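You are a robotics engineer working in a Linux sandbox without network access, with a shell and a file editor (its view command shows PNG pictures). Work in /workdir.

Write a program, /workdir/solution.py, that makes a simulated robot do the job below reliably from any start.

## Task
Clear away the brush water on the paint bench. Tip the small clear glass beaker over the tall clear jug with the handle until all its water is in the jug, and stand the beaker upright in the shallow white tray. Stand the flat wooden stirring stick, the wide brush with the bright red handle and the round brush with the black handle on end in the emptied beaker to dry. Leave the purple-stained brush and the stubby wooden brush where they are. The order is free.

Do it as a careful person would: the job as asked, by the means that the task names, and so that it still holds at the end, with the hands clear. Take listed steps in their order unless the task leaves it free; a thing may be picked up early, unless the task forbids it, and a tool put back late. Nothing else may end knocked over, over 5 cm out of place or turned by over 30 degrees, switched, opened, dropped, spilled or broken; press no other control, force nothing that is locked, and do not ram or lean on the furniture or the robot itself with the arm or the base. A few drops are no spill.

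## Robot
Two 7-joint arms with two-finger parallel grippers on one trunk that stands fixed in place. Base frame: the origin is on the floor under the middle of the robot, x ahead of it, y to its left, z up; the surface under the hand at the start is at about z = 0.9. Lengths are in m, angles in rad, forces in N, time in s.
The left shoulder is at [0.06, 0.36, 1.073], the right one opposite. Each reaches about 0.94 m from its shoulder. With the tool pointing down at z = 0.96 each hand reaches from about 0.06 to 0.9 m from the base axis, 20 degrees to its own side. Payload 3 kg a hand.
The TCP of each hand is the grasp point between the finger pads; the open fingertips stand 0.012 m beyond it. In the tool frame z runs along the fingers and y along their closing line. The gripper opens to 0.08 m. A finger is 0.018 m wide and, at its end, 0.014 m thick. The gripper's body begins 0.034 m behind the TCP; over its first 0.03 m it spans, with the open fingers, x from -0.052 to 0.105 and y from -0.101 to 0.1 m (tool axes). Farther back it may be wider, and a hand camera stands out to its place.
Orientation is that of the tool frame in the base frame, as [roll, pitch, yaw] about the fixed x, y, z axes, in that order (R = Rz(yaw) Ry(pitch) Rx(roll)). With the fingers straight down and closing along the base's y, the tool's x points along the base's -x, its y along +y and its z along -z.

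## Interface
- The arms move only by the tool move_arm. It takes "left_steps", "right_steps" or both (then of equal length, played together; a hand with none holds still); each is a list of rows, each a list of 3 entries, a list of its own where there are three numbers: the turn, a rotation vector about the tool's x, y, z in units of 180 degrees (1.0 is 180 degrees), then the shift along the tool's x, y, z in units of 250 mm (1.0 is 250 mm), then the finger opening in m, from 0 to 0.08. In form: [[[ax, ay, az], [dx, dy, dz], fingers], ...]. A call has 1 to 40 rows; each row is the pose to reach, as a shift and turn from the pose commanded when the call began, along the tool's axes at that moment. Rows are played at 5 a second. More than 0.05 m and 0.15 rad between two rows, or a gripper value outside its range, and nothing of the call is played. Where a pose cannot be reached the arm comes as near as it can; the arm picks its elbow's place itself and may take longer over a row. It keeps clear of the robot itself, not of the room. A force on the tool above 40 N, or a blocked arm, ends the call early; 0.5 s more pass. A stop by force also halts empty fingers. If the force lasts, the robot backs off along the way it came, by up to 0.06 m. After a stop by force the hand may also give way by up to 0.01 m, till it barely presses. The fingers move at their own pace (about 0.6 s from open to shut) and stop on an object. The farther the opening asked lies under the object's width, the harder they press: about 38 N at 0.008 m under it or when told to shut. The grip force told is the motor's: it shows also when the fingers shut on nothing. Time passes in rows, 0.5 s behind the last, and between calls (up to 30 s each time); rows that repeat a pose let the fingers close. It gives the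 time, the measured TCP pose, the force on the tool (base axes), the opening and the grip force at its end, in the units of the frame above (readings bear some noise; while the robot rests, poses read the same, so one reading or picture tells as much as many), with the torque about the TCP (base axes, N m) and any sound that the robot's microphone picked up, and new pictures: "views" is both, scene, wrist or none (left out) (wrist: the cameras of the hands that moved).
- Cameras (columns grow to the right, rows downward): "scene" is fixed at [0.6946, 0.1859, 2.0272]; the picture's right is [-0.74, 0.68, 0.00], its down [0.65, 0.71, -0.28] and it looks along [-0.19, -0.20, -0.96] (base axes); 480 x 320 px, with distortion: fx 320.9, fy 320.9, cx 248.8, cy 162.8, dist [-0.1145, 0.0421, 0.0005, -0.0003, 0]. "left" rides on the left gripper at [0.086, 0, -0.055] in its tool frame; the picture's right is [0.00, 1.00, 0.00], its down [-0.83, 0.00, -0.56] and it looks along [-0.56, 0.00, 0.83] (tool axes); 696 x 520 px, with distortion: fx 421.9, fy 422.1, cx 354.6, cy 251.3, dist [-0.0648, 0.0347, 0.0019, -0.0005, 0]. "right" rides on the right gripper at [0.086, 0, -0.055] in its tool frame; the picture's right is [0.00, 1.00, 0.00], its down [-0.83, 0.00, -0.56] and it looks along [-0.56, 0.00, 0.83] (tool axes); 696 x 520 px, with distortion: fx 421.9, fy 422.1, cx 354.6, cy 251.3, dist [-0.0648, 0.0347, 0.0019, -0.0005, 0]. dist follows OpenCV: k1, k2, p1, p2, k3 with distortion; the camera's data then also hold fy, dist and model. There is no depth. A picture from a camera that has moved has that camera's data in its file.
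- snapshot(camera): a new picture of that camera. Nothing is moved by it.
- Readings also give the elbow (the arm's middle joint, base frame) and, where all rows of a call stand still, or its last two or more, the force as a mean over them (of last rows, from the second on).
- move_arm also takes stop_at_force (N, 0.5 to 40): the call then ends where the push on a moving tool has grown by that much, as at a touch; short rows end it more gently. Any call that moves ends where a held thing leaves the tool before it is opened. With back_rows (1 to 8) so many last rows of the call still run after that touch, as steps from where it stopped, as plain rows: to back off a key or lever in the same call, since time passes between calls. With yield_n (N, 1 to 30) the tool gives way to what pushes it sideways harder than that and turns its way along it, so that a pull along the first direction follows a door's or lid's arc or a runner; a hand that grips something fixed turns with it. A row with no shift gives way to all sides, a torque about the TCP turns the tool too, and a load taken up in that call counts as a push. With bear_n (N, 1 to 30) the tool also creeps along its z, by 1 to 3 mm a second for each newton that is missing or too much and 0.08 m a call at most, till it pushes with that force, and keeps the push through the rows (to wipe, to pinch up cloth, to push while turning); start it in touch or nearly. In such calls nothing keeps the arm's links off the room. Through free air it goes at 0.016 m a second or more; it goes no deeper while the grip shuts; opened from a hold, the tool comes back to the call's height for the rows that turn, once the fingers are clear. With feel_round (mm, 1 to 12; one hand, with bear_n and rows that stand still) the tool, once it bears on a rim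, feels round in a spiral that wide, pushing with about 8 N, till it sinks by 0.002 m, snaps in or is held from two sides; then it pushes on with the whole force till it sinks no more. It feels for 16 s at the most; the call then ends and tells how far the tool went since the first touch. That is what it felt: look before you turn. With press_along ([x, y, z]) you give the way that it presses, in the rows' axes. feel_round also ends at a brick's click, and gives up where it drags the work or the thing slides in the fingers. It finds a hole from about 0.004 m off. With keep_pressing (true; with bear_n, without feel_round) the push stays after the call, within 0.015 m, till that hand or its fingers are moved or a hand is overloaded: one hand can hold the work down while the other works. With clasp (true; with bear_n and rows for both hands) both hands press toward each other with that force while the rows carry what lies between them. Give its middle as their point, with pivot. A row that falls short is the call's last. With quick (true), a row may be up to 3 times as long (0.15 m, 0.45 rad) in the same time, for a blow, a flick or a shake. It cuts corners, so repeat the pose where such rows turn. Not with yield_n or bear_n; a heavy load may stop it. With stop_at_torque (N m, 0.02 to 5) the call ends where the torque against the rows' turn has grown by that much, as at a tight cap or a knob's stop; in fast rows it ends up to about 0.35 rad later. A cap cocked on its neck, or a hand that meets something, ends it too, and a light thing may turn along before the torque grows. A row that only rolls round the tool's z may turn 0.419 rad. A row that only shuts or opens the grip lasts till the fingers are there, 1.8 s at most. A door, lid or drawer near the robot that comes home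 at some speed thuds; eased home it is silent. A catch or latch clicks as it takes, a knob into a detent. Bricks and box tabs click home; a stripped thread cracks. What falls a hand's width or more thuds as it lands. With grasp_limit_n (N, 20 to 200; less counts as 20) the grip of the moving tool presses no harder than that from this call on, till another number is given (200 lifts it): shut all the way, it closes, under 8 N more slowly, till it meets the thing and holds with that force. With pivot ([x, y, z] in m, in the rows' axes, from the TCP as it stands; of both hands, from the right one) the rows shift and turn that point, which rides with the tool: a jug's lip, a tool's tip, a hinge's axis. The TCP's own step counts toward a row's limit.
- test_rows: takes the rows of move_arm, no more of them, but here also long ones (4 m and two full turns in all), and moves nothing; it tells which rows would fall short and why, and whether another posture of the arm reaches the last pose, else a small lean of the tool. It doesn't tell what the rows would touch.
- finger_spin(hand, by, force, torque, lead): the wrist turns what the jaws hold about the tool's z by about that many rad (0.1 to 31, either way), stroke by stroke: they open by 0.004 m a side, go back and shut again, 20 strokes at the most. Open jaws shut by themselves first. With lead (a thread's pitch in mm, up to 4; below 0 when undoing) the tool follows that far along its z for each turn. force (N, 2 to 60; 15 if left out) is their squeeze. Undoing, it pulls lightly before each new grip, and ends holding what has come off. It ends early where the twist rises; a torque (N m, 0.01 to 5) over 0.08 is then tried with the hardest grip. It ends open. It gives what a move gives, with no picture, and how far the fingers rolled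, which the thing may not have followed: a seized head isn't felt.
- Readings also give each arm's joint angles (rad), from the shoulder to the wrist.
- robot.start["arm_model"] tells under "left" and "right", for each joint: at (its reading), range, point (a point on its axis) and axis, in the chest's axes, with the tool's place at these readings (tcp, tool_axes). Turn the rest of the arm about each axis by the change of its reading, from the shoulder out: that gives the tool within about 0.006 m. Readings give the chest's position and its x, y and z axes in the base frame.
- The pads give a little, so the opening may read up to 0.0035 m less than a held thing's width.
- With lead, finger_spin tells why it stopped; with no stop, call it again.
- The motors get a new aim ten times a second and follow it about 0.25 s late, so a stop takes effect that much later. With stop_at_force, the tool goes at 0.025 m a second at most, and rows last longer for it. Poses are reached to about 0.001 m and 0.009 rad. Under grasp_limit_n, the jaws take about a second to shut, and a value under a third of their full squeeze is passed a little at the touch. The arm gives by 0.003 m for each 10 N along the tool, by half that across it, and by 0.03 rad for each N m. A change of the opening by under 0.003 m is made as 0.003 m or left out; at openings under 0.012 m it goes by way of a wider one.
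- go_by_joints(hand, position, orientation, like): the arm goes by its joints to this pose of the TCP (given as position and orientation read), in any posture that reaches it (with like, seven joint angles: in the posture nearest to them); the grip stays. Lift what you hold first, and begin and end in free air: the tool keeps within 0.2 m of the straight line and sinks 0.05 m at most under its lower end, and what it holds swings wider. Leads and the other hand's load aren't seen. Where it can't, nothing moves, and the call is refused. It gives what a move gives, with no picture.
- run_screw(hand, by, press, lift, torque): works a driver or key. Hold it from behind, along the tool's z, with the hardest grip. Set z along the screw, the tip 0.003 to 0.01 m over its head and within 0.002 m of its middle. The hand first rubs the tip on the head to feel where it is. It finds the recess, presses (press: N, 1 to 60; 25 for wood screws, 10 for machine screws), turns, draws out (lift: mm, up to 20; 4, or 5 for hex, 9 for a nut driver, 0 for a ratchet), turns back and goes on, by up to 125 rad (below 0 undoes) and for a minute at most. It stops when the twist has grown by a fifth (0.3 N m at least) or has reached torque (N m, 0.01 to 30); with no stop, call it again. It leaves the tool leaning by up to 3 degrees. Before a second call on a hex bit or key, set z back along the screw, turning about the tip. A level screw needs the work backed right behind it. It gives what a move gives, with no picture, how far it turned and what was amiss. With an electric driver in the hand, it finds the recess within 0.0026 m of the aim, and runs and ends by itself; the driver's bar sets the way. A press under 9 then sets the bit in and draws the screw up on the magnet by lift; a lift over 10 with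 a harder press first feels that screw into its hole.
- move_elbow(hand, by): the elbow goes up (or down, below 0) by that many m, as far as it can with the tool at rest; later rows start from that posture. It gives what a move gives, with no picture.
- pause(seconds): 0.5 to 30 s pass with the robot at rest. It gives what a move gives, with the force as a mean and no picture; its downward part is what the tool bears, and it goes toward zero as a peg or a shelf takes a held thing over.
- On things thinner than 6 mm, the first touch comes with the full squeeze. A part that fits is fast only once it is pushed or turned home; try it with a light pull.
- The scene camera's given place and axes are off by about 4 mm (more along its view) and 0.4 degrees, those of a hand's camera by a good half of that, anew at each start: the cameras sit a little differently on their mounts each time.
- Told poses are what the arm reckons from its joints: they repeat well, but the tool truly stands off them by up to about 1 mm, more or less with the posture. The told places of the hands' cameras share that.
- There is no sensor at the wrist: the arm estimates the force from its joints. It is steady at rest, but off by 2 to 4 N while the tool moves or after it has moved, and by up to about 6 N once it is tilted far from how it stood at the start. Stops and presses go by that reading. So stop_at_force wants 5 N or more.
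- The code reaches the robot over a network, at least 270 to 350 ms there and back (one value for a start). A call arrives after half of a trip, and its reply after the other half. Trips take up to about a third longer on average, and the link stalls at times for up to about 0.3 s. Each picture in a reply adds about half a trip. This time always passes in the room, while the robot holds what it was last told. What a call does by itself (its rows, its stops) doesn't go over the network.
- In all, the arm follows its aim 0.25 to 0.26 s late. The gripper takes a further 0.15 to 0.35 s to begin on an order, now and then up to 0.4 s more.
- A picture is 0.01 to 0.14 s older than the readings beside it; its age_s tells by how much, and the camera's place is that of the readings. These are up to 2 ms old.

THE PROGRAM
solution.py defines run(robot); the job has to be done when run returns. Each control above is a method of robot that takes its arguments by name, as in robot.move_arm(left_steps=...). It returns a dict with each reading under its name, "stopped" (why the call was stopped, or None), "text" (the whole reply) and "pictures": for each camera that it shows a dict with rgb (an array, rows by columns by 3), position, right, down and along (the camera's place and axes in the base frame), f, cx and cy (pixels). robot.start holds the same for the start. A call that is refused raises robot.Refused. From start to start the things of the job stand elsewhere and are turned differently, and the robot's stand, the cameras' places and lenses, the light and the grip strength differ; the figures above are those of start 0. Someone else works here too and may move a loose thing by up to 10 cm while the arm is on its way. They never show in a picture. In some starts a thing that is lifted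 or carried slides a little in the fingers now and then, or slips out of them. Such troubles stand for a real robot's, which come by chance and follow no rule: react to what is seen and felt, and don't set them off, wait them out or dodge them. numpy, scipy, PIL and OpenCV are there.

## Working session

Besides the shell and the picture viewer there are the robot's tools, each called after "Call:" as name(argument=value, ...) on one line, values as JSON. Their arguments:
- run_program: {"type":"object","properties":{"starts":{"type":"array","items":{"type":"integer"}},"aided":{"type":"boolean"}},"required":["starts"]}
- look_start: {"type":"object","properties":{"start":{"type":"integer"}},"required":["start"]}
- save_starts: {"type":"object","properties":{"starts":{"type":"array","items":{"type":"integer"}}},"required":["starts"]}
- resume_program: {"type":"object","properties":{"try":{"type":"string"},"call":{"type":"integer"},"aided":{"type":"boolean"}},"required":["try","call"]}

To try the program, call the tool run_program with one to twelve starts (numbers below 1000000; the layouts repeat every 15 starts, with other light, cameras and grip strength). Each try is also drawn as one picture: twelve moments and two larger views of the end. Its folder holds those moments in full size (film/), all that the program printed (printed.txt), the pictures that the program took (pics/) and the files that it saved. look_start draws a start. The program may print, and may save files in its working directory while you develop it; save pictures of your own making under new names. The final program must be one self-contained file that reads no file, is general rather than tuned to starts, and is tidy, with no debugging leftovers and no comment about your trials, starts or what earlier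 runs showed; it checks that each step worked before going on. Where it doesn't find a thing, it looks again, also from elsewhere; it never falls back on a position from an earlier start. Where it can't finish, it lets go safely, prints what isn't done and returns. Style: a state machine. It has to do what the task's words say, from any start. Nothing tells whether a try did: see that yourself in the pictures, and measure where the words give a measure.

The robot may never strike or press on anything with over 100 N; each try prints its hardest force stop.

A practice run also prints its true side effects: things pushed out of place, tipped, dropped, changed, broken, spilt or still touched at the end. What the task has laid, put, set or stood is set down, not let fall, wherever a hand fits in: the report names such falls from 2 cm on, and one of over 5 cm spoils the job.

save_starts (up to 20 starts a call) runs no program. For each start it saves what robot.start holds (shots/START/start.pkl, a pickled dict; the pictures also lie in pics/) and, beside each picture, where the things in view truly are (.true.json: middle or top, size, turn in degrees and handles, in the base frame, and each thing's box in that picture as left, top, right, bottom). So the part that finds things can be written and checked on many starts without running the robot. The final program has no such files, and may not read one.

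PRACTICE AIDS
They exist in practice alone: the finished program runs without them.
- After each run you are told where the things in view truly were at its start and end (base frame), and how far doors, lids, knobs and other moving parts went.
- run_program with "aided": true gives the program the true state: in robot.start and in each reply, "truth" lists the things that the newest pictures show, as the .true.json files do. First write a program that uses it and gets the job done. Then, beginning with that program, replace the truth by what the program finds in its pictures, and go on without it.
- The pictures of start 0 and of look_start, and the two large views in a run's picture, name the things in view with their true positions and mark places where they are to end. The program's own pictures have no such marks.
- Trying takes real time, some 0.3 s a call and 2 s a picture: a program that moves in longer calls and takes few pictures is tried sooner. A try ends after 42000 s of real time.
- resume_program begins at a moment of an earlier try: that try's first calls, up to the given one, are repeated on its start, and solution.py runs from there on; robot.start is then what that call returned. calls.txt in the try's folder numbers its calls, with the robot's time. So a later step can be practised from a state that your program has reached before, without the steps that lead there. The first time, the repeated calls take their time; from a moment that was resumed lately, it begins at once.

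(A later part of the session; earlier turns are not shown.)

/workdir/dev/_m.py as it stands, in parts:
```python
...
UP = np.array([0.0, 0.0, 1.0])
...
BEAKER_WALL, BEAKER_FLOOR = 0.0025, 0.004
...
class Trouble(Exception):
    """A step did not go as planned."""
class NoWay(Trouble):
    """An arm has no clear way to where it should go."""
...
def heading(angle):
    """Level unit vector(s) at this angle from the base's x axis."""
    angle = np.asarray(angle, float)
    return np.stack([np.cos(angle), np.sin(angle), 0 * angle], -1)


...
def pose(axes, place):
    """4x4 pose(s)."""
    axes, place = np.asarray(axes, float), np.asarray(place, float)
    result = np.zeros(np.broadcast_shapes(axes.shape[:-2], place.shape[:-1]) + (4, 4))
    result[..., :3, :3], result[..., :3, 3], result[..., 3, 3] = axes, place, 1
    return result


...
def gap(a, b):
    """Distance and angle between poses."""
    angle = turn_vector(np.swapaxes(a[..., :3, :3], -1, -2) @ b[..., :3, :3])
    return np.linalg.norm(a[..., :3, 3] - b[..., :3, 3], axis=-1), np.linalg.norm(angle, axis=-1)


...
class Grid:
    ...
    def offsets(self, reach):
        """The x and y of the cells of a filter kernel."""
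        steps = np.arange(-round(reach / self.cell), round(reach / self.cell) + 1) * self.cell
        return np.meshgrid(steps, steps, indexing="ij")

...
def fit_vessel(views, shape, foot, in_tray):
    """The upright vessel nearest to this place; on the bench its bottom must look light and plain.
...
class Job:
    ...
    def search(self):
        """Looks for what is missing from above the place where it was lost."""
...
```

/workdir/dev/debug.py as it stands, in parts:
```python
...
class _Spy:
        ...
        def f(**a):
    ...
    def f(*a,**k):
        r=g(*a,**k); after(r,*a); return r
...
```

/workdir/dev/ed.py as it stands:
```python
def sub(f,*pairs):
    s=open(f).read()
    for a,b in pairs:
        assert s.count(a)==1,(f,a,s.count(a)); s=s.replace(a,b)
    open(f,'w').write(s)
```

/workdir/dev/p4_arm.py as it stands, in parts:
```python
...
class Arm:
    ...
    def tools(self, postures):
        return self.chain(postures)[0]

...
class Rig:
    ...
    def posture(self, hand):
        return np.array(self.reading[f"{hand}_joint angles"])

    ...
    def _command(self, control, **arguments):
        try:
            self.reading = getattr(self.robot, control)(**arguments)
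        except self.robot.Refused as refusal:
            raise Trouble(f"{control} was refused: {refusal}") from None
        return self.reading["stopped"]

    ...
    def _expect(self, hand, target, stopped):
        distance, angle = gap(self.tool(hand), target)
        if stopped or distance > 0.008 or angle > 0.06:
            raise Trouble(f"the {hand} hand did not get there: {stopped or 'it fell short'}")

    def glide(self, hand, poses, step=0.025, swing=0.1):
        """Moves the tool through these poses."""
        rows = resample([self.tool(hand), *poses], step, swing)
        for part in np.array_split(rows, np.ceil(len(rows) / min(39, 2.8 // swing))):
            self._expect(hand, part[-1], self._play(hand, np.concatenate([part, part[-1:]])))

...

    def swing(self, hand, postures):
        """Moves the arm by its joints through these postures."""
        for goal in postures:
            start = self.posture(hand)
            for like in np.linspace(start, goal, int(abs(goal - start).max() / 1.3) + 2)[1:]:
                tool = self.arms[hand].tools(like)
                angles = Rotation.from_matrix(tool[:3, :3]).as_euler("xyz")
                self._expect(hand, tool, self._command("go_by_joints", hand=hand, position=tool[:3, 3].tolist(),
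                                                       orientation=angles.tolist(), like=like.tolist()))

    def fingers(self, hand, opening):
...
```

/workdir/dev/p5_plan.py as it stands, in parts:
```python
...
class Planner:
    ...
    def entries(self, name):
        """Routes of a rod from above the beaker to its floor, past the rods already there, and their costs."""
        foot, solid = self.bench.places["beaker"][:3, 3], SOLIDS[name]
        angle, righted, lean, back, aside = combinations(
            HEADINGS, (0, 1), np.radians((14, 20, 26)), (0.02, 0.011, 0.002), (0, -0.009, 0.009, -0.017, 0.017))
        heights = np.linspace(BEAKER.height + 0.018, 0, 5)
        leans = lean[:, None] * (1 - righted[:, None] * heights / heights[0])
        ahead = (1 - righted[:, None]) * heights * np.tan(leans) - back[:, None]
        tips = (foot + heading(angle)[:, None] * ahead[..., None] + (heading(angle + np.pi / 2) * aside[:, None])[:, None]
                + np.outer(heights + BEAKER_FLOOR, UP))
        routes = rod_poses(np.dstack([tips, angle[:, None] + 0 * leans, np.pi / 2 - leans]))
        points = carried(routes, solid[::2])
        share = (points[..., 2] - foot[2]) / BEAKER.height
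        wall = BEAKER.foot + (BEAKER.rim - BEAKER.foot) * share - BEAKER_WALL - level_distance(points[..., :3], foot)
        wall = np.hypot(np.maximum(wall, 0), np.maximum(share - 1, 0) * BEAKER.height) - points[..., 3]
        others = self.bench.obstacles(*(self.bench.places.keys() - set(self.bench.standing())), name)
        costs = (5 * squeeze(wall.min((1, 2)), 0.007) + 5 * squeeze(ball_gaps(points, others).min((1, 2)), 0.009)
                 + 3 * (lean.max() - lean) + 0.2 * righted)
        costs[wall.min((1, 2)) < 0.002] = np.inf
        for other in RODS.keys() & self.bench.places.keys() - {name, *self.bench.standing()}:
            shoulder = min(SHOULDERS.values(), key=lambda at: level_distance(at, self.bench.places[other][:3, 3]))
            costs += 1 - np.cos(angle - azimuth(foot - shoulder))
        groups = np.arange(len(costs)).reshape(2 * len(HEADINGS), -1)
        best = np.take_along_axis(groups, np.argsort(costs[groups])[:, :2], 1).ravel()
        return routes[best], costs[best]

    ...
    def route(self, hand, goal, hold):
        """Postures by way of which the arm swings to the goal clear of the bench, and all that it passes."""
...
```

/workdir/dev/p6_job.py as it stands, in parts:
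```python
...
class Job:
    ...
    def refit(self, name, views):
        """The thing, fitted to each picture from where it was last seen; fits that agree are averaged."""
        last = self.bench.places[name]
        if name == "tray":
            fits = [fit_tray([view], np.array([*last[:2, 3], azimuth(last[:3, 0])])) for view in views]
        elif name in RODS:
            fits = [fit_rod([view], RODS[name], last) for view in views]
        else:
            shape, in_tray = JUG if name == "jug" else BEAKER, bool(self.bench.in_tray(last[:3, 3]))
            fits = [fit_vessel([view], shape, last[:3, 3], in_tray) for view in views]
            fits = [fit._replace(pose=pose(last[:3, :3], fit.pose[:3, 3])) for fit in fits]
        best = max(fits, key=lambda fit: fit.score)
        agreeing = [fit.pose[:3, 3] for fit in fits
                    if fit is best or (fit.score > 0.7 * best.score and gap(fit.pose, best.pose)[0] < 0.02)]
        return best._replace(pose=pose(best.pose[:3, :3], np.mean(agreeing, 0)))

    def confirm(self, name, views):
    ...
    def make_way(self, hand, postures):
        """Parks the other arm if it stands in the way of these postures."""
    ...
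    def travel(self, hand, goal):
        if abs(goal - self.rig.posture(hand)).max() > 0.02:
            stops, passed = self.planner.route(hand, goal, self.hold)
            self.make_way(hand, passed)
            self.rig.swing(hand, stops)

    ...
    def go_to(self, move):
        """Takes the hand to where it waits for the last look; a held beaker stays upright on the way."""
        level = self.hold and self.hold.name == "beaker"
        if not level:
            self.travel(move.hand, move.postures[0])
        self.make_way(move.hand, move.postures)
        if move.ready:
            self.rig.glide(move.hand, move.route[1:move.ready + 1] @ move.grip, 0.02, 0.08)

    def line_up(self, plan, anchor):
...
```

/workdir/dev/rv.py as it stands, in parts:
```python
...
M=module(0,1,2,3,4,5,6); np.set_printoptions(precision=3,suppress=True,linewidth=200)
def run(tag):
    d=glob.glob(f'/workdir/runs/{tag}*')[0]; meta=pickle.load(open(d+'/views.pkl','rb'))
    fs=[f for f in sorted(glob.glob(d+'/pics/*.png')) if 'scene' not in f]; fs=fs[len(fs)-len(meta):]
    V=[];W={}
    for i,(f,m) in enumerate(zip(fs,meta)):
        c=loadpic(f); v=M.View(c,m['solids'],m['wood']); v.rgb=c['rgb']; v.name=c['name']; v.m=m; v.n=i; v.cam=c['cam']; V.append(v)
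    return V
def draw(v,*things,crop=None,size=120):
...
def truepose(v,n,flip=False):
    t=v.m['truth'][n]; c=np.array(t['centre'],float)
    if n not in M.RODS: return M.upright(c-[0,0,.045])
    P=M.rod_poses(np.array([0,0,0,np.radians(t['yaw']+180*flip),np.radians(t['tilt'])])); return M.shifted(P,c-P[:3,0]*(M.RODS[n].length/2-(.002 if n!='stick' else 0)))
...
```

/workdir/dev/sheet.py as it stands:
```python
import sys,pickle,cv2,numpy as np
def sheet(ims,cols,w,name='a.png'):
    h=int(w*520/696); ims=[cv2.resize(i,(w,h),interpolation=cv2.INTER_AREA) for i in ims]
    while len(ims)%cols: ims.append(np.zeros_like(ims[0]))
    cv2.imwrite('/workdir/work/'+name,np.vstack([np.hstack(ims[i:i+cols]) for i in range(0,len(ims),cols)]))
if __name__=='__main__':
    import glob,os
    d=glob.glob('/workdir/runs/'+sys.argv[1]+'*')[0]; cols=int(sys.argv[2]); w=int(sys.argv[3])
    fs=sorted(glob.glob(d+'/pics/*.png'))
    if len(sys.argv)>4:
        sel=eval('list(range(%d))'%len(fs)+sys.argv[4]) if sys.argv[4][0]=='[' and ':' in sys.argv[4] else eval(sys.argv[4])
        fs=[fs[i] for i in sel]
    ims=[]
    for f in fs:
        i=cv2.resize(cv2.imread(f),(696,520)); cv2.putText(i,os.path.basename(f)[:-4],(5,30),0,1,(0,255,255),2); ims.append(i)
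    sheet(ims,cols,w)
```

```bash
cd /workdir/dev; cat rv.py; cat ev2.py; cd ../runs; grep -h "refit beaker" 012_*/log.txt | awk '{print}' | grep "0.949" | sed 's/.*refit beaker//' | cut -c1-90 | python3 -c "
import sys,re,numpy as np
E=[]
for l in sys.stdin:
    m=re.search(r'\] ([\d.]+) at .* err \[([^\]]*)\]',l); E.append(np.hypot(*np.array(m[2].split(),float)[:2]))
print(np.sort(np.round(E,1)))"
```

```text
# offline access to a run's views
from data import *; import sys
from sheet import sheet
M=module(0,1,2,3,4,5,6); np.set_printoptions(precision=3,suppress=True,linewidth=200)
def run(tag):
    d=glob.glob(f'/workdir/runs/{tag}*')[0]; meta=pickle.load(open(d+'/views.pkl','rb'))
    fs=[f for f in sorted(glob.glob(d+'/pics/*.png')) if 'scene' not in f]; fs=fs[len(fs)-len(meta):]
    V=[];W={}
    for i,(f,m) in enumerate(zip(fs,meta)):
        c=loadpic(f); v=M.View(c,m['solids'],m['wood']); v.rgb=c['rgb']; v.name=c['name']; v.m=m; v.n=i; v.cam=c['cam']; V.append(v)
    return V
def draw(v,*things,crop=None,size=120):
    im=v.rgb[...,::-1].copy(); S=3
    im=cv2.resize(im,None,fx=S,fy=S,interpolation=cv2.INTER_CUBIC)
    for k,(n,P) in enumerate(things):
        if n in M.RODS: pts=M.apply(P,np.array([[x,0,0] for x in np.linspace(0,M.RODS[n].length,12)]))
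        else: pts=M.carried(P,M.SOLIDS[n][::2])[:,:3]
        for p in v.project(pts): cv2.circle(im,tuple(((p+.5)*S-.5).astype(int)),2,[(0,255,0),(255,0,255),(255,255,0),(0,128,255)][k%4],-1)
    if crop is not None:
        c=((v.project(np.array([crop]))[0]+.5)*S).astype(int); w,h=size*S,int(size*S*520/696)
        im=np.pad(im,((h,h),(w,w),(0,0))); c=np.clip(c,0,[696*S,520*S]); im=im[c[1]:c[1]+2*h,c[0]:c[0]+2*w].copy()
    cv2.putText(im,f'{v.n} {v.name}',(5,int(im.shape[0]*.06)),0,im.shape[0]/600,(0,255,255),2); return im
def truepose(v,n,flip=False):
    t=v.m['truth'][n]; c=np.array(t['centre'],float)
    if n not in M.RODS: return M.upright(c-[0,0,.045])
    P=M.rod_poses(np.array([0,0,0,np.radians(t['yaw']+180*flip),np.radians(t['tilt'])])); return M.shifted(P,c-P[:3,0]*(M.RODS[n].length/2-(.002 if n!='stick' else 0)))
def rerr(P,T,n):
    L=np.array([[0,0,0],[.1,0,0],[M.RODS[n].length,0,0]]); return (np.linalg.norm(M.apply(P,L)-M.apply(T,L),axis=1)*1000).round().astype(int)
# vessel refits on all stored close views
from rv import *
out=[]
for d in sorted(glob.glob('/workdir/runs/011*/views.pkl')):
    tag=d.split('/')[-2]; V=run(tag)
    for v in V:
        m=v.m; st=m['state']; t=m['truth']
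        if st=='take_beaker': n='beaker'
        elif st=='pour': n='jug'
        elif st in('stand_rod','inspect') or (st=='place_beaker' and not m['hold']): n='beaker'
        else: continue
        c=np.array(t[n]['centre']); c=c-.022*M.heading(np.radians(t[n]['yaw']))*(n=='jug'); S=M.JUG if n=='jug' else M.BEAKER
        tray=n=='beaker' and st!='take_beaker'; foot=np.array([*c[:2],.9+.004*tray]); r=[]
        for k in range(3):
            f=M.fit_vessel([v],S,foot+.005*M.heading(2.1*k+1),tray); r.append((f.score,*(f.pose[:2,3]-c[:2])*1000))
        neg=max(M.fit_vessel([v],S,foot+.04*M.heading(2.1*k+1),tray).score for k in range(3))
        out.append((st,tag[-2:],v.n,v.cam,np.array(r),neg))
for st in ('take_beaker','pour','place_beaker','stand_rod','inspect'):
    R=[o for o in out if o[0]==st]; A=np.concatenate([o[4] for o in R]); ok=A[:,0]>.3; e=np.hypot(*A[ok,1:].T)
    print(st,len(R),'score pct',np.percentile(A[:,0],[0,10,25,50]).round(2),'err pct',np.percentile(e,[50,75,90,100]).round(1),'neg',np.percentile([o[5] for o in R],[50,90,100]).round(2))
    if st=='take_beaker':
        for o in R: print('    ',o[1:4],o[4].round(2).ravel(),round(o[5],2))
[0.  0.3 0.3 0.5 0.5 0.6 0.6 0.7 0.7 0.8 0.8 0.8 0.9 0.9 0.9 0.9 0.9 1.
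 1.  1.  1.  1.  1.1 1.1 1.2 1.3 1.3 1.4 1.4 1.5 1.5 1.5 1.5 1.6 1.6 1.6
 1.6 1.6 1.6 1.7 1.8 1.8 2.  2.  2.  2.  2.  2.1 2.1 2.1 2.1 2.2 2.2 2.3
 2.3 2.4 2.5 2.5 2.5 2.5 2.5 2.5 2.9 2.9 2.9 3.  3.  3.  3.2 3.2 3.5 3.5
 3.7 3.7 3.7 3.9 4.7 4.9 5.1 5.7 6.3 6.5 8.4 8.4 8.8 8.8]
```

```bash
cd /workdir/dev; cat > t30.py <<'E'
from rv import *
V=run('012_start47'); ims=[]
for i in (30,43,44,49,50,35):
    v=V[i]; T=truepose(v,'beaker'); f=M.fit_vessel([v],M.BEAKER,T[:3,3]+(0.001,0,0),True); print(i,v.cam,round(f.score,2),(f.pose-T)[:3,3]*1000, np.round(v.eye-T[:3,3],2))
    ims.append(draw(v,('beaker',T),('beaker',f.pose),crop=T[:3,3]+(0,0,.04),size=90))
cv2.imwrite('/workdir/work/a.png',np.vstack([np.hstack(ims[:3]),np.hstack(ims[3:])]))
E
python3 t30.py
```

```text
30 right 0.9 [1.5 5.  0. ] [ 0.19 -0.29  0.26]
43 left 0.0 [1. 0. 0.] [-0.04  0.03  0.37]
44 right 0.72 [-5.5  6.5  0. ] [ 0.24 -0.19  0.34]
49 right 0.75 [-6.   6.5  0. ] [ 0.23 -0.2   0.34]
50 left 0.51 [-1.5 -1.   0. ] [0.09 0.18 0.3 ]
35 right 0.0 [1. 0. 0.] [ 0.02 -0.06  0.22]
```

View /workdir/work/a.png

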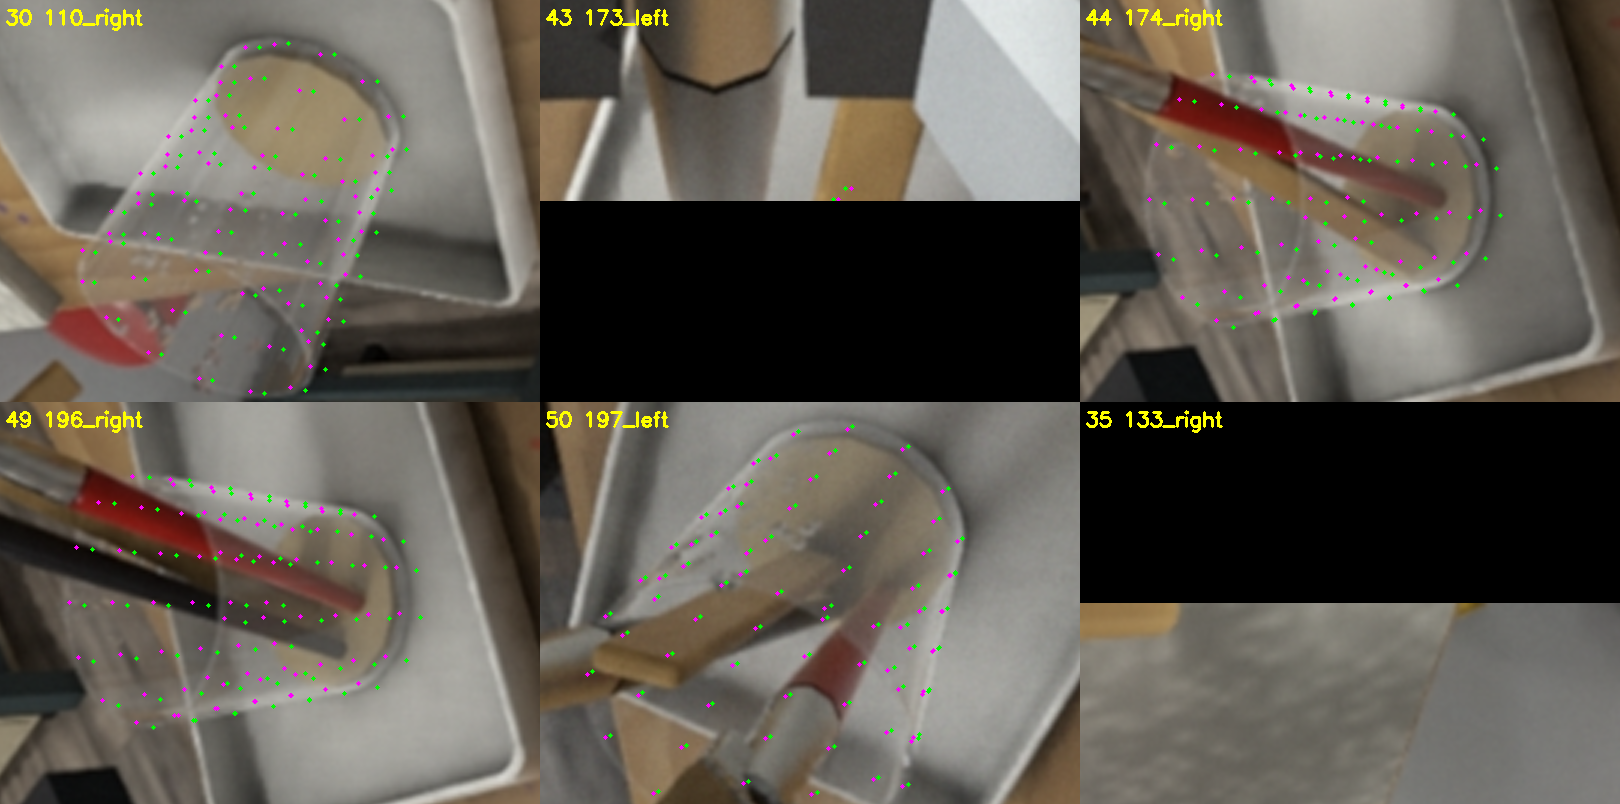

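```bash
cd /workdir/runs; cat > /workdir/dev/t31.py <<'E'
import re,glob,numpy as np,collections
R=collections.defaultdict(list)
for f in sorted(glob.glob('/workdir/runs/01[12]_*/log.txt')):
    est={}; st=''
    for l in open(f):
        m=re.search(r'm ([A-Z_]+) ',l)
        if m: st=m[1]
        m=re.search(r'(seek|refit) (\w+) \[([^\]]*)\] ([\d.]+) at ([-\d.]+),([-\d.]+),.* err \[([^\]]*)\]',l)
        if not m: continue
        n=m[2]; p=np.array([float(m[5]),float(m[6])]); e=np.array(m[7].split(),float)[:2]/1000; t=p-e; k=len(m[3].split(','))
        if m[1]=='seek' or n not in est or np.linalg.norm(p-est[n])>.011: est[n]=p; continue
        w=.5 if st!='INSPECT' else .33
        b=p*(1-w)+est[n]*w; est[n]=b
        R[st,n].append((np.linalg.norm(e),np.linalg.norm(b-t)))
for k,v in sorted(R.items()):
    v=np.array(v)*1000; print(k,len(v),'raw',np.percentile(v[:,0],[50,90,100]).round(1),'blend',np.percentile(v[:,1],[50,90,100]).round(1))
E
python3 /workdir/dev/t31.py; for s in 48 49 51 52 54 56 58; do echo == $s; grep -E "TROUBLE|TRUTH moved|held|near|standing|END|TEXT|shut" 012_start$s/log.txt | grep -v "STOP move" | cut -c8-175 | awk '/TROUBLE|END|TEXT|False/ || /held (stick|wide|round)/ || /standing/' | cut -c1-150; done
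```

```text
('INSPECT', 'beaker') 40 raw [1.4 3.5 8.4] blend [1.4 2.9 8.1]
('INSPECT', 'tray') 40 raw [2.  4.2 6.2] blend [1.9 3.4 5.4]
('PLACE_BEAKER', 'tray') 15 raw [1.7 3.3 4.2] blend [1.7 3.5 4.1]
('POUR', 'jug') 45 raw [ 3.5  6.8 11.9] blend [2.6 4.6 8.3]
('STAND_ROD', 'beaker') 58 raw [2.5 5.3 8.8] blend [1.7 3.2 7.6]
('TAKE_BEAKER', 'beaker') 34 raw [ 2.4  3.7 11.4] blend [2.1 3.3 9.1]
('TAKE_ROD', 'round') 39 raw [  3.4  10.  113.1] blend [  2.7   5.5 113.5]
('TAKE_ROD', 'stick') 32 raw [ 3.5  4.4 78.1] blend [ 2.3  3.6 77.6]
('TAKE_ROD', 'wide') 22 raw [ 2.9  7.9 11.4] blend [2.2 5.6 6.4]
== 48
  37m   near stick 23 False at 0.515,-0.029,0.902 az 7 rise 0 err [-64.8 -46.8   0.5] T yaw -175.0 tilt 0
  37m !!! TROUBLE the stick is not under the hand
  54m   held stick [29, 30] 0.91 at 0.589,0.297,1.090 az 60 rise 64 err [-0.9 -1.  -0.6] T yaw 59.0 tilt 64 change [3. 0.] | nominal  [-1.3 -1.8 -3.5]
  60m   standing stick [31, 32] 0.87 at 0.560,0.259,0.976 az 55 rise 55 err [-2.   3.5  0.8] T yaw 59.0 tilt 55
  70m   held wide [35, 36] 0.85 at 0.586,0.265,1.109 az 60 rise 76 err [1.  1.2 1.7] T yaw 62.0 tilt 76 change [0. 0.] | nominal  [1.  1.2 1.7] 
  75m   standing stick [37, 38] 0.62 at 0.560,0.254,0.977 az 59 rise 57 err [0.3 0.2 0.9] T yaw 61.0 tilt 56
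  75m   standing wide [37, 38] 0.47 at 0.577,0.249,1.000 az 67 rise 70 err [ 0.1  0.  -0.1] T yaw 63.0 tilt 69
  83m   held round [41, 42] 0.56 at 0.580,0.260,1.123 az 60 rise 76 err [0.5 0.2 1.2] T yaw 61.0 tilt 76 change [5.5 0. ] | nominal  [-0.1 -1.  -4.1] 
  88m   standing stick [43, 44] 0.66 at 0.564,0.256,0.982 az 59 rise 64 err [ 1.1 -0.2  1. ] T yaw 59.0 tilt 64
  88m   standing wide [43, 44] 0.17 at 0.577,0.245,1.000 az 86 rise 70 err [ 0.3 -0.3 -1. ] T yaw 60.0 tilt 74
  88m   standing round [43, 44] 0.44 at 0.579,0.248,1.012 az 66 rise 76 err [13.1 11.1  1. ] T yaw 60.0 tilt 74
  90m END [] real 5409s
== 49
  17m   held stick [24, 25] 0.89 at 0.646,0.234,1.088 az 60 rise 65 err [ 0.5  1.5 -0.9] T yaw 60.0 tilt 64 change [3.6 0.9] | nominal  [-0.7 -0.7 -1.
  18m   standing stick [26, 27] 0.83 at 0.624,0.191,0.975 az 58 rise 54 err [ 1.5 -0.5 -0.1] T yaw 59.0 tilt 55
  21m   held wide [32, 33] 0.76 at 0.611,0.230,1.114 az 77 rise 77 err [0.8 3.9 0.4] T yaw 78.0 tilt 76 change [7.4 0.9] | nominal  [-0.2 -0.  -4.9] 
  22m   standing stick [34, 35] 0.60 at 0.628,0.190,0.976 az 60 rise 55 err [ 3.  -1.  -0.1] T yaw 61.0 tilt 56
  22m   standing wide [34, 35] 0.47 at 0.605,0.198,1.002 az 75 rise 75 err [ 2.5 -1.4  0.4] T yaw 75.0 tilt 75
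  25m   held round [38, 39] 0.51 at 0.667,0.185,1.120 az 32 rise 75 err [0.9 0.3 4.5] T yaw 33.0 tilt 78 change [2.8 0.9] | nominal  [ 0.4 -0.1  2.2] 
  25m !!! TROUBLE the held thing met something on its way down
  26m   held round [40, 41] 0.61 at 0.656,0.132,1.117 az -30 rise 70 err [ 1.7 -1.   3.6] T yaw -29.0 tilt 74 change [2.1 0. ] | nominal  [ 0.7 -0.7  
  27m   standing stick [42, 43] 0.57 at 0.630,0.194,0.983 az 96 rise 66 err [6.  4.9 6.3] T yaw 65.0 tilt 58
  27m   standing wide [42, 43] 0.49 at 0.610,0.198,0.999 az 34 rise 69 err [-0.4 -2.5 -3.8] T yaw 46.0 tilt 78
  27m   standing round [42, 43] 0.54 at 0.629,0.146,1.004 az -26 rise 63 err [ 2.2 -3.3 -3.4] T yaw -28.0 tilt 69
  27m END [] real 1632s
== 51
  19m   held stick [24, 25] 0.93 at 0.662,0.258,1.086 az 60 rise 64 err [-0.1 -0.7 -2.7] T yaw 60.0 tilt 64 change [2.1 0.3] | nominal  [ 0.2 -0.2 -0.
  19m   standing stick [26, 27] 0.75 at 0.635,0.221,0.974 az 62 rise 53 err [-0.8  2.1 -0.9] T yaw 62.0 tilt 55
  23m   held wide [32, 33] 0.65 at 0.672,0.224,1.107 az 45 rise 76 err [ 0.5 -0.2  1.2] T yaw 43.0 tilt 77 change [2.3 0.3] | nominal  [1.2 0.7 3. ] 
  24m !!! TROUBLE the held thing met something on its way down
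  24m   held wide [34, 35] 0.60 at 0.623,0.251,1.108 az 77 rise 77 err [ 0.1 -0.1  0.8] T yaw 75.0 tilt 77 change [1.9 0.6] | nominal  [0.5 0.9 2.5] 
  25m !!! TROUBLE the held thing met something on its way down
  25m   held wide [36, 37] 0.54 at 0.661,0.226,1.108 az 61 rise 77 err [-0.  1.  2.] T yaw 59.0 tilt 77 change [1.4 0.6] | nominal  [0.6 1.7 3.2] 
  26m   standing stick [38, 39] 0.57 at 0.634,0.218,0.977 az 59 rise 56 err [0.2 0.1 0.7] T yaw 61.0 tilt 56
  26m   standing wide [38, 39] 0.48 at 0.653,0.208,1.000 az 59 rise 71 err [ 0.3 -0.9 -0.8] T yaw 58.0 tilt 71
  28m   held round [42, 43] 0.73 at 0.652,0.221,1.116 az 62 rise 77 err [-1.4 -1.5 -1.7] T yaw 60.0 tilt 79 change [2.5 0.9] | nominal  [-1.3 -1.2  0.
  29m   standing stick [44, 45] 0.53 at 0.637,0.217,0.977 az 54 rise 57 err [ 0.7 -2.4 -0.2] T yaw 51.0 tilt 58
  29m   standing wide [44, 45] 0.20 at 0.658,0.205,1.001 az 70 rise 72 err [ 3.8 -6.9  0. ] T yaw 65.0 tilt 75
  29m   standing round [44, 45] 0.39 at 0.653,0.219,1.008 az 72 rise 68 err [14.1  7.1 -2.3] T yaw 70.0 tilt 75
  29m END [] real 1752s
== 52
   2m !!! TROUBLE the beaker is not under the hand
  19m   held stick [29, 30] 0.91 at 0.581,0.339,1.089 az 59 rise 65 err [ 0.5  1.3 -2. ] T yaw -121.0 tilt 64 change [2.9 0.6] | nominal  [-0.6 -0.6 -
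  20m   standing stick [31, 32] 0.85 at 0.559,0.297,0.975 az 60 rise 55 err [1.6 1.6 0.3] T yaw -121.0 tilt 55
  21m   held wide [35, 36] 0.86 at 0.543,0.330,1.108 az 74 rise 76 err [1.  0.8 0. ] T yaw 72.0 tilt 77 change [0.8 0.3] | nominal  [0.9 0.7 0.5] 
  22m !!! TROUBLE the held thing met something on its way down
  22m   held wide [37, 38] 0.88 at 0.594,0.301,1.108 az 45 rise 76 err [0.5 1.1 0.7] T yaw 44.0 tilt 77 change [0. 0.] | nominal  [0.5 1.1 0.7] 
  22m !!! TROUBLE the held thing met something on its way down
  23m   held wide [39, 40] 0.70 at 0.552,0.322,1.108 az 59 rise 76 err [0.1 1.1 0.2] T yaw 59.0 tilt 77 change [0.7 0.3] | nominal  [0.  0.9 0.2] 
  24m   standing stick [41, 42] 0.55 at 0.562,0.293,0.976 az 60 rise 56 err [1.3 1.3 0.4] T yaw -122.0 tilt 57
  24m   standing wide [41, 42] 0.49 at 0.547,0.306,0.998 az 59 rise 68 err [-0.1 -0.4 -1.6] T yaw 58.0 tilt 69
  26m   held round [45, 46] 0.66 at 0.558,0.317,1.117 az 59 rise 80 err [1.2 1.2 2. ] T yaw 59.0 tilt 80 change [13.9  4.3] | nominal  [-1.8 -4.1  2.6
  26m   standing stick [47, 48] 0.40 at 0.564,0.293,0.979 az 64 rise 59 err [2.2 3.1 0.7] T yaw -117.0 tilt 60
  26m   standing wide [47, 48] 0.30 at 0.545,0.307,0.998 az 59 rise 67 err [-3.6  3.4 -2. ] T yaw 60.0 tilt 71
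  26m   standing round [47, 48] 0.56 at 0.546,0.292,1.010 az 64 rise 73 err [-0.1  0.7  0.1] T yaw 60.0 tilt 71
  27m END [] real 1612s
== 54
  16m   held stick [24, 25] 0.97 at 0.609,0.326,1.085 az 61 rise 65 err [-0.2  0.6 -5.5] T yaw -119.0 tilt 64 change [4.8 0.9] | nominal  [-1.1 -0.8 -
  18m   standing stick [26, 27] 0.82 at 0.595,0.274,0.977 az 55 rise 56 err [ 5.2 -5.7  0.5] T yaw -122.0 tilt 56
  19m   held wide [30, 31] 0.64 at 0.579,0.302,1.110 az 61 rise 76 err [-1.7 -3.2  1.2] T yaw 62.0 tilt 76 change [3.  0.3] | nominal  [-0.2 -0.7 -0.6
  20m   standing stick [32, 33] 0.52 at 0.586,0.277,0.978 az 57 rise 58 err [-2.  -0.5  1.7] T yaw -123.0 tilt 57
  20m   standing wide [32, 33] 0.53 at 0.572,0.287,0.997 az 54 rise 66 err [-4.2 -3.9 -1. ] T yaw 55.0 tilt 66
  22m   held round [36, 37] 0.68 at 0.542,0.298,1.116 az 106 rise 76 err [ 0.   2.2 -2.9] T yaw 106.0 tilt 77 change [3.  0.6] | nominal  [-0.1  1.  -
  23m   standing stick [38, 39] 0.65 at 0.593,0.280,0.979 az 63 rise 60 err [ 0.9  4.2 -0.8] T yaw -117.0 tilt 62
  23m   standing wide [38, 39] 0.51 at 0.578,0.296,1.000 az 51 rise 70 err [ 0.1  2.9 -0.2] T yaw 51.0 tilt 71
  23m   standing round [38, 39] 0.62 at 0.549,0.289,1.007 az 108 rise 68 err [-0.4  2.4 -1.7] T yaw 107.0 tilt 70
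  24m END [] real 1437s
== 56
  17m   held stick [24, 25] 0.96 at 0.603,0.284,1.082 az 60 rise 68 err [-0.9 -1.2 -1.4] T yaw 60.0 tilt 68 change [11.6  4. ] | nominal  [-2.2 -3.4  
  18m   standing stick [26, 27] 0.84 at 0.583,0.234,0.975 az 61 rise 54 err [ 2.  -4.5 -1.2] T yaw 60.0 tilt 56
  20m   held wide [30, 31] 0.83 at 0.574,0.258,1.109 az 60 rise 76 err [-1.2 -0.6  1.8] T yaw 61.0 tilt 76 change [2.5 0. ] | nominal  [0.  1.6 1.6] 
  21m   standing stick [32, 33] 0.61 at 0.576,0.237,0.977 az 57 rise 57 err [-1.7  1.4  1. ] T yaw 58.0 tilt 56
  21m   standing wide [32, 33] 0.52 at 0.561,0.248,0.999 az 57 rise 69 err [-4.9  0.5 -0.7] T yaw 55.0 tilt 70
  22m   held round [36, 37] 0.80 at 0.570,0.255,1.116 az 61 rise 79 err [-2.  -1.2 -0.2] T yaw 61.0 tilt 80 change [6.8 3.2] | nominal  [-2.2 -1.5  1.
  23m   standing stick [38, 39] 0.52 at 0.580,0.236,0.978 az 51 rise 58 err [-4.4 -0.1 -0.2] T yaw 52.0 tilt 60
  23m   standing wide [38, 39] 0.36 at 0.568,0.256,0.999 az 55 rise 69 err [-6.9  2.4 -1.7] T yaw 43.0 tilt 71
  23m   standing round [38, 39] 0.61 at 0.561,0.246,1.009 az 62 rise 71 err [-3.3  0.7 -0.8] T yaw 61.0 tilt 71
  23m END [] real 1404s
== 58
  18m   held stick [24, 25] 0.90 at 0.568,0.338,1.089 az 60 rise 64 err [-0.7 -1.8 -2. ] T yaw -120.0 tilt 64 change [1.5 0.3] | nominal  [-1.1 -2.5 -
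  19m   standing stick [26, 27] 0.82 at 0.540,0.296,0.977 az 59 rise 57 err [-1.3  1.7  1.9] T yaw -117.0 tilt 55
  21m   held wide [30, 31] 0.83 at 0.565,0.303,1.110 az 60 rise 76 err [0.4 0.7 3.6] T yaw 59.0 tilt 76 change [1. 0.] | nominal  [0.3 0.5 2.6] 
  22m   standing stick [32, 33] 0.67 at 0.549,0.301,0.983 az 67 rise 66 err [ 2.1 -0.8  1.1] T yaw -111.0 tilt 66
  22m   standing wide [32, 33] 0.54 at 0.561,0.288,0.996 az 50 rise 64 err [ 1.7 -1.2 -0.1] T yaw 49.0 tilt 63
  23m   held round [36, 37] 0.78 at 0.544,0.307,1.119 az 59 rise 76 err [0.3 0.7 4.8] T yaw 60.0 tilt 76 change [2.5 0. ] | nominal  [1.5 2.8 4.2] 
  24m   standing stick [38, 39] 0.65 at 0.547,0.294,0.982 az 57 rise 64 err [ 5.7 -2.5 -0.3] T yaw -124.0 tilt 65
  24m   standing wide [38, 39] 0.45 at 0.559,0.286,0.996 az 53 rise 64 err [ 4.5  1.4 -1.9] T yaw 54.0 tilt 65
  24m   standing round [38, 39] 0.50 at 0.544,0.295,1.005 az 53 rise 65 err [ 0.7 -1.9 -0.7] T yaw 54.0 tilt 65
  25m END [] real 1479s
```

```bash
cd /workdir/runs; grep -n -B6 -A8 -i "refus" 012_start47/calls.txt | cut -c1-420 | head -40; sed -n 55,75p 012_start47/calls.txt | cut -c1-300; grep -A3 "take_beak\|TAKE_BEAKER" 012_start52/log.txt | cut -c1-150 | head -20
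```

```text
55 111.7 s snapshot
56 112.3 s snapshot
57 116.4 s move_arm
58 120.3 s move_arm
59 123.2 s go_by_joints
60 125.3 s go_by_joints
61 132.2 s move_arm
62 135.0 s go_by_joints
63 135.3 s snapshot
64 135.9 s snapshot
65 140.5 s move_arm
66 142.5 s move_arm
67 145.0 s move_arm
68 145.4 s snapshot
69 146.1 s snapshot
70 150.1 s move_arm
71 155.0 s go_by_joints
72 157.1 s go_by_joints
73 159.3 s go_by_joints
74 159.8 s snapshot
75 162.0 s move_arm
  26.5    1m TAKE_BEAKER beaker
  44.1    2m   move right cost 4.2 az 0 grip [  2.  -37.7  80.9] dq 0.01
  44.1    2m   refit beaker [10] 0.60 at 0.756,-0.261,0.945 tilt 0 err [-1. -1.  0.] T yaw 163.0 tilt 0
  46.5    2m   refit beaker [11] 0.31 at 0.760,-0.261,0.945 tilt 0 err [ 2.5 -1.   0. ] T yaw 163.0 tilt 0
--
  59.2    3m TAKE_BEAKER beaker
  65.0    3m   move right cost 4.2 az 0 grip [  2.  -37.7  80.9] dq 0.03
  65.0    3m   refit beaker [15] 0.61 at 0.757,-0.261,0.945 tilt 0 err [-0.5 -1.   0. ] T yaw 163.0 tilt 0
  67.4    3m   refit beaker [16] 0.38 at 0.760,-0.261,0.945 tilt 0 err [ 3. -1.  0.] T yaw 163.0 tilt 0
```

```bash
cd /workdir/dev; cat > t32.py <<'E'
from rv import *
ims=[]
for s in (47,48,49,51,52,53,54,56,57,58):
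    V=run(f'012_start{s}'); P=[v for v in V if v.m['state']=='pour']
    v=max(P[-2:],key=lambda v:np.linalg.norm(v.eye-truepose(v,'beaker')[:3,3]))
    c=np.array(v.m['truth']['beaker']['centre']); im=draw(v,crop=c-(0,0,.07),size=190); ims.append(cv2.resize(im,(400,300),interpolation=cv2.INTER_AREA))
ims+= [ims[0]*0]*2
cv2.imwrite('/workdir/work/a.png',np.vstack([np.hstack(ims[i:i+4]) for i in (0,4,8)]))
E
python3 t32.py
```

```text
(no output)
```

View /workdir/work/a.png

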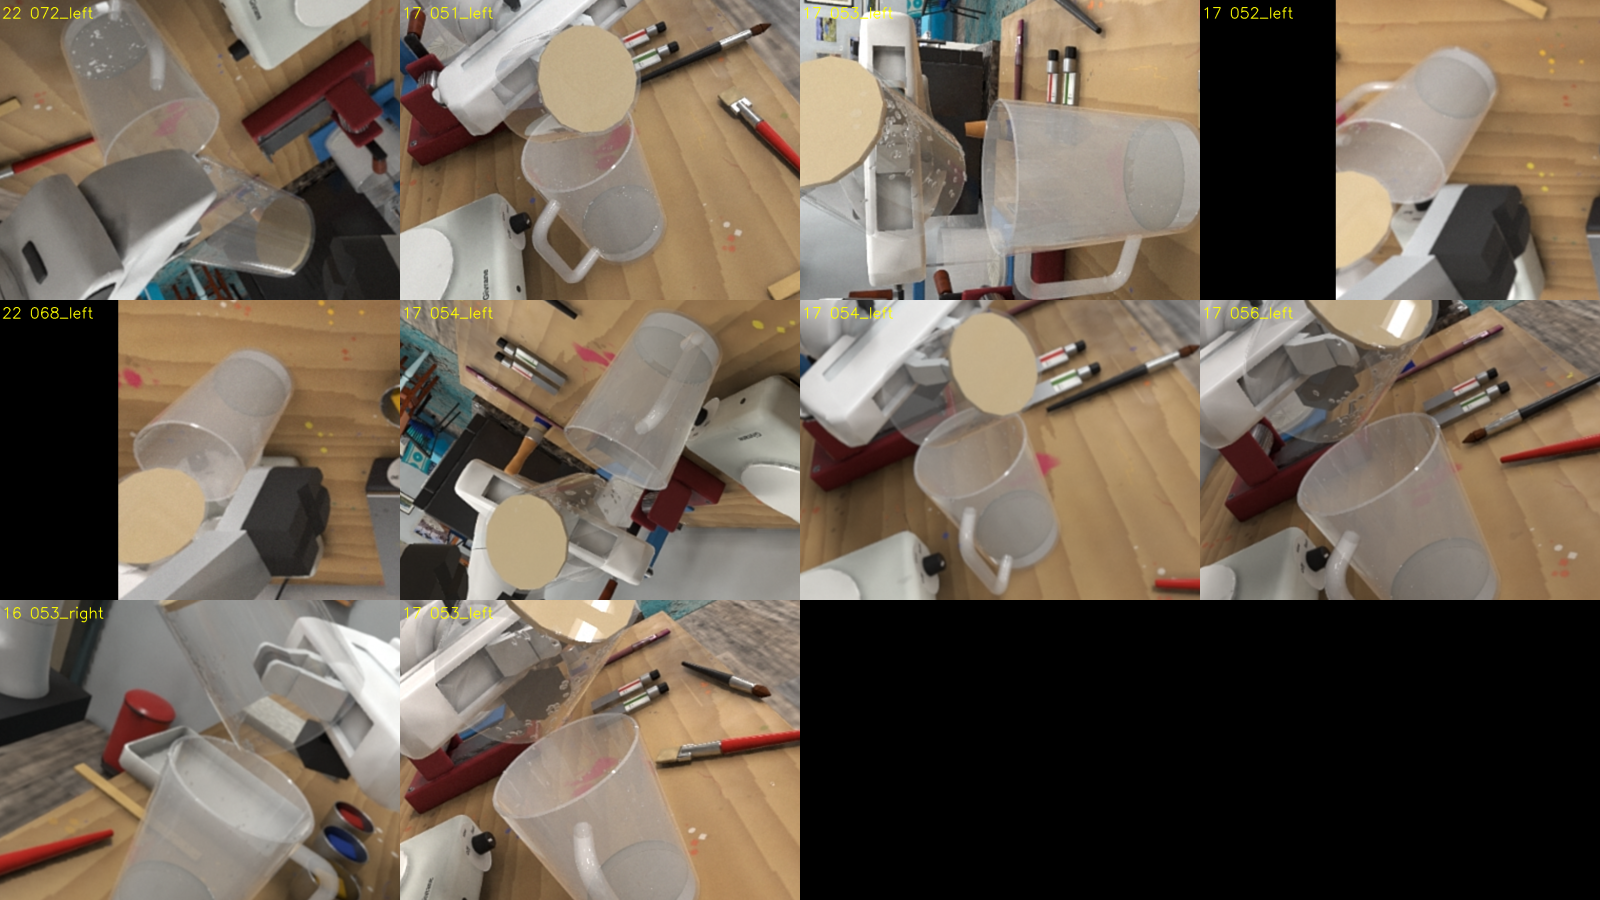

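```bash
cd /workdir/dev; mkdir -p bak2; cp p*.py debug.py bak2/; cat > /tmp/e.py <<'E'
from ed import sub
sub('p5_plan.py',
('''        """Routes of a rod from above the beaker to its floor, past the rods already there, and their costs."""
''','''        """Routes of a rod from above the beaker to its floor, past the rods already there, and their costs.

        The tip passes the rim near the beaker's axis and only then goes to its side.
        """
'''),
('''        tips = (foot + heading(angle)[:, None] * ahead[..., None] + (heading(angle + np.pi / 2) * aside[:, None])[:, None]
                + np.outer(heights + BEAKER_FLOOR, UP))
''','''        offsets = heading(angle)[:, None] * ahead[..., None] + (heading(angle + np.pi / 2) * aside[:, None])[:, None]
        offsets[:, :2] /= np.maximum(np.linalg.norm(offsets[:, :2], axis=-1, keepdims=True) / 0.013, 1)
        tips = foot + offsets + np.outer(heights + BEAKER_FLOOR, UP)
'''))
sub('p4_arm.py',
('''            raise Trouble(f"{control} was refused: {refusal}") from None
''','''            raise NoWay(f"{control} was refused: {refusal}") from None
'''),
('''    def swing(self, hand, postures):
        """Moves the arm by its joints through these postures."""
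        for goal in postures:
            start = self.posture(hand)
            for like in np.linspace(start, goal, int(abs(goal - start).max() / 1.3) + 2)[1:]:
                tool = self.arms[hand].tools(like)
                angles = Rotation.from_matrix(tool[:3, :3]).as_euler("xyz")
                self._expect(hand, tool, self._command("go_by_joints", hand=hand, position=tool[:3, 3].tolist(),
                                                       orientation=angles.tolist(), like=like.tolist()))
''','''    def _legs(self, hand, goal, longest):
        start = self.posture(hand)
        for like in np.linspace(start, goal, int(abs(goal - start).max() / longest) + 2)[1:]:
            tool = self.arms[hand].tools(like)
            angles = Rotation.from_matrix(tool[:3, :3]).as_euler("xyz")
            self._expect(hand, tool, self._command("go_by_joints", hand=hand, position=tool[:3, 3].tolist(),
                                                   orientation=angles.tolist(), like=like.tolist()))

    def swing(self, hand, postures):
        """Moves the arm by its joints through these postures, in shorter legs where a long one is refused."""
        for goal in postures:
            try:
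                self._legs(hand, goal, 1.3)
            except NoWay:
                self._legs(hand, goal, 0.35)
'''))
sub('p6_job.py',
('''        """The thing, fitted to each picture from where it was last seen; fits that agree are averaged."""
''','''        """The thing, fitted to each picture from where it was last seen; places that agree are averaged."""
'''),
('''        return best._replace(pose=pose(best.pose[:3, :3], np.mean(agreeing, 0)))
''','''        if gap(last, best.pose)[0] < 0.011:
            agreeing.append(last[:3, 3])
        return best._replace(pose=pose(best.pose[:3, :3], np.mean(agreeing, 0)))
'''),
('''        level = self.hold and self.hold.name == "beaker"
        if not level:
            self.travel(move.hand, move.postures[0])
        self.make_way(move.hand, move.postures)
        if move.ready:
            self.rig.glide(move.hand, move.route[1:move.ready + 1] @ move.grip, 0.02, 0.08)
''','''        self.planner.failed.append(move.route[move.ready] @ move.grip)
        if not (self.hold and self.hold.name == "beaker"):
            self.travel(move.hand, move.postures[0])
        self.make_way(move.hand, move.postures)
        if move.ready:
            self.rig.glide(move.hand, move.route[1:move.ready + 1] @ move.grip, 0.02, 0.08)
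        self.planner.failed.pop()
'''))
E
cp /tmp/e.py e_.py; python3 e_.py; rm e_.py; diff <(cat bak2/p*.py) <(cat p*.py) | head -100
```

```text
956c956
<             raise Trouble(f"{control} was refused: {refusal}") from None
---
>             raise NoWay(f"{control} was refused: {refusal}") from None
993a994,1001
>     def _legs(self, hand, goal, longest):
>         start = self.posture(hand)
>         for like in np.linspace(start, goal, int(abs(goal - start).max() / longest) + 2)[1:]:
>             tool = self.arms[hand].tools(like)
>             angles = Rotation.from_matrix(tool[:3, :3]).as_euler("xyz")
>             self._expect(hand, tool, self._command("go_by_joints", hand=hand, position=tool[:3, 3].tolist(),
>                                                    orientation=angles.tolist(), like=like.tolist()))
> 
995c1003
<         """Moves the arm by its joints through these postures."""
---
>         """Moves the arm by its joints through these postures, in shorter legs where a long one is refused."""
997,1002c1005,1008
<             start = self.posture(hand)
<             for like in np.linspace(start, goal, int(abs(goal - start).max() / 1.3) + 2)[1:]:
<                 tool = self.arms[hand].tools(like)
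<                 angles = Rotation.from_matrix(tool[:3, :3]).as_euler("xyz")
<                 self._expect(hand, tool, self._command("go_by_joints", hand=hand, position=tool[:3, 3].tolist(),
<                                                        orientation=angles.tolist(), like=like.tolist()))
---
>             try:
>                 self._legs(hand, goal, 1.3)
>             except NoWay:
>                 self._legs(hand, goal, 0.35)
1264c1270,1273
<         """Routes of a rod from above the beaker to its floor, past the rods already there, and their costs."""
---
>         """Routes of a rod from above the beaker to its floor, past the rods already there, and their costs.
> 
>         The tip passes the rim near the beaker's axis and only then goes to its side.
>         """
1271,1272c1280,1282
<         tips = (foot + heading(angle)[:, None] * ahead[..., None] + (heading(angle + np.pi / 2) * aside[:, None])[:, None]
<                 + np.outer(heights + BEAKER_FLOOR, UP))
---
>         offsets = heading(angle)[:, None] * ahead[..., None] + (heading(angle + np.pi / 2) * aside[:, None])[:, None]
>         offsets[:, :2] /= np.maximum(np.linalg.norm(offsets[:, :2], axis=-1, keepdims=True) / 0.013, 1)
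>         tips = foot + offsets + np.outer(heights + BEAKER_FLOOR, UP)
1671c1681
<         """The thing, fitted to each picture from where it was last seen; fits that agree are averaged."""
---
>         """The thing, fitted to each picture from where it was last seen; places that agree are averaged."""
1683a1694,1695
>         if gap(last, best.pose)[0] < 0.011:
>             agreeing.append(last[:3, 3])
1776,1777c1788,1789
<         level = self.hold and self.hold.name == "beaker"
<         if not level:
---
>         self.planner.failed.append(move.route[move.ready] @ move.grip)
>         if not (self.hold and self.hold.name == "beaker"):
1781a1794
>         self.planner.failed.pop()
```

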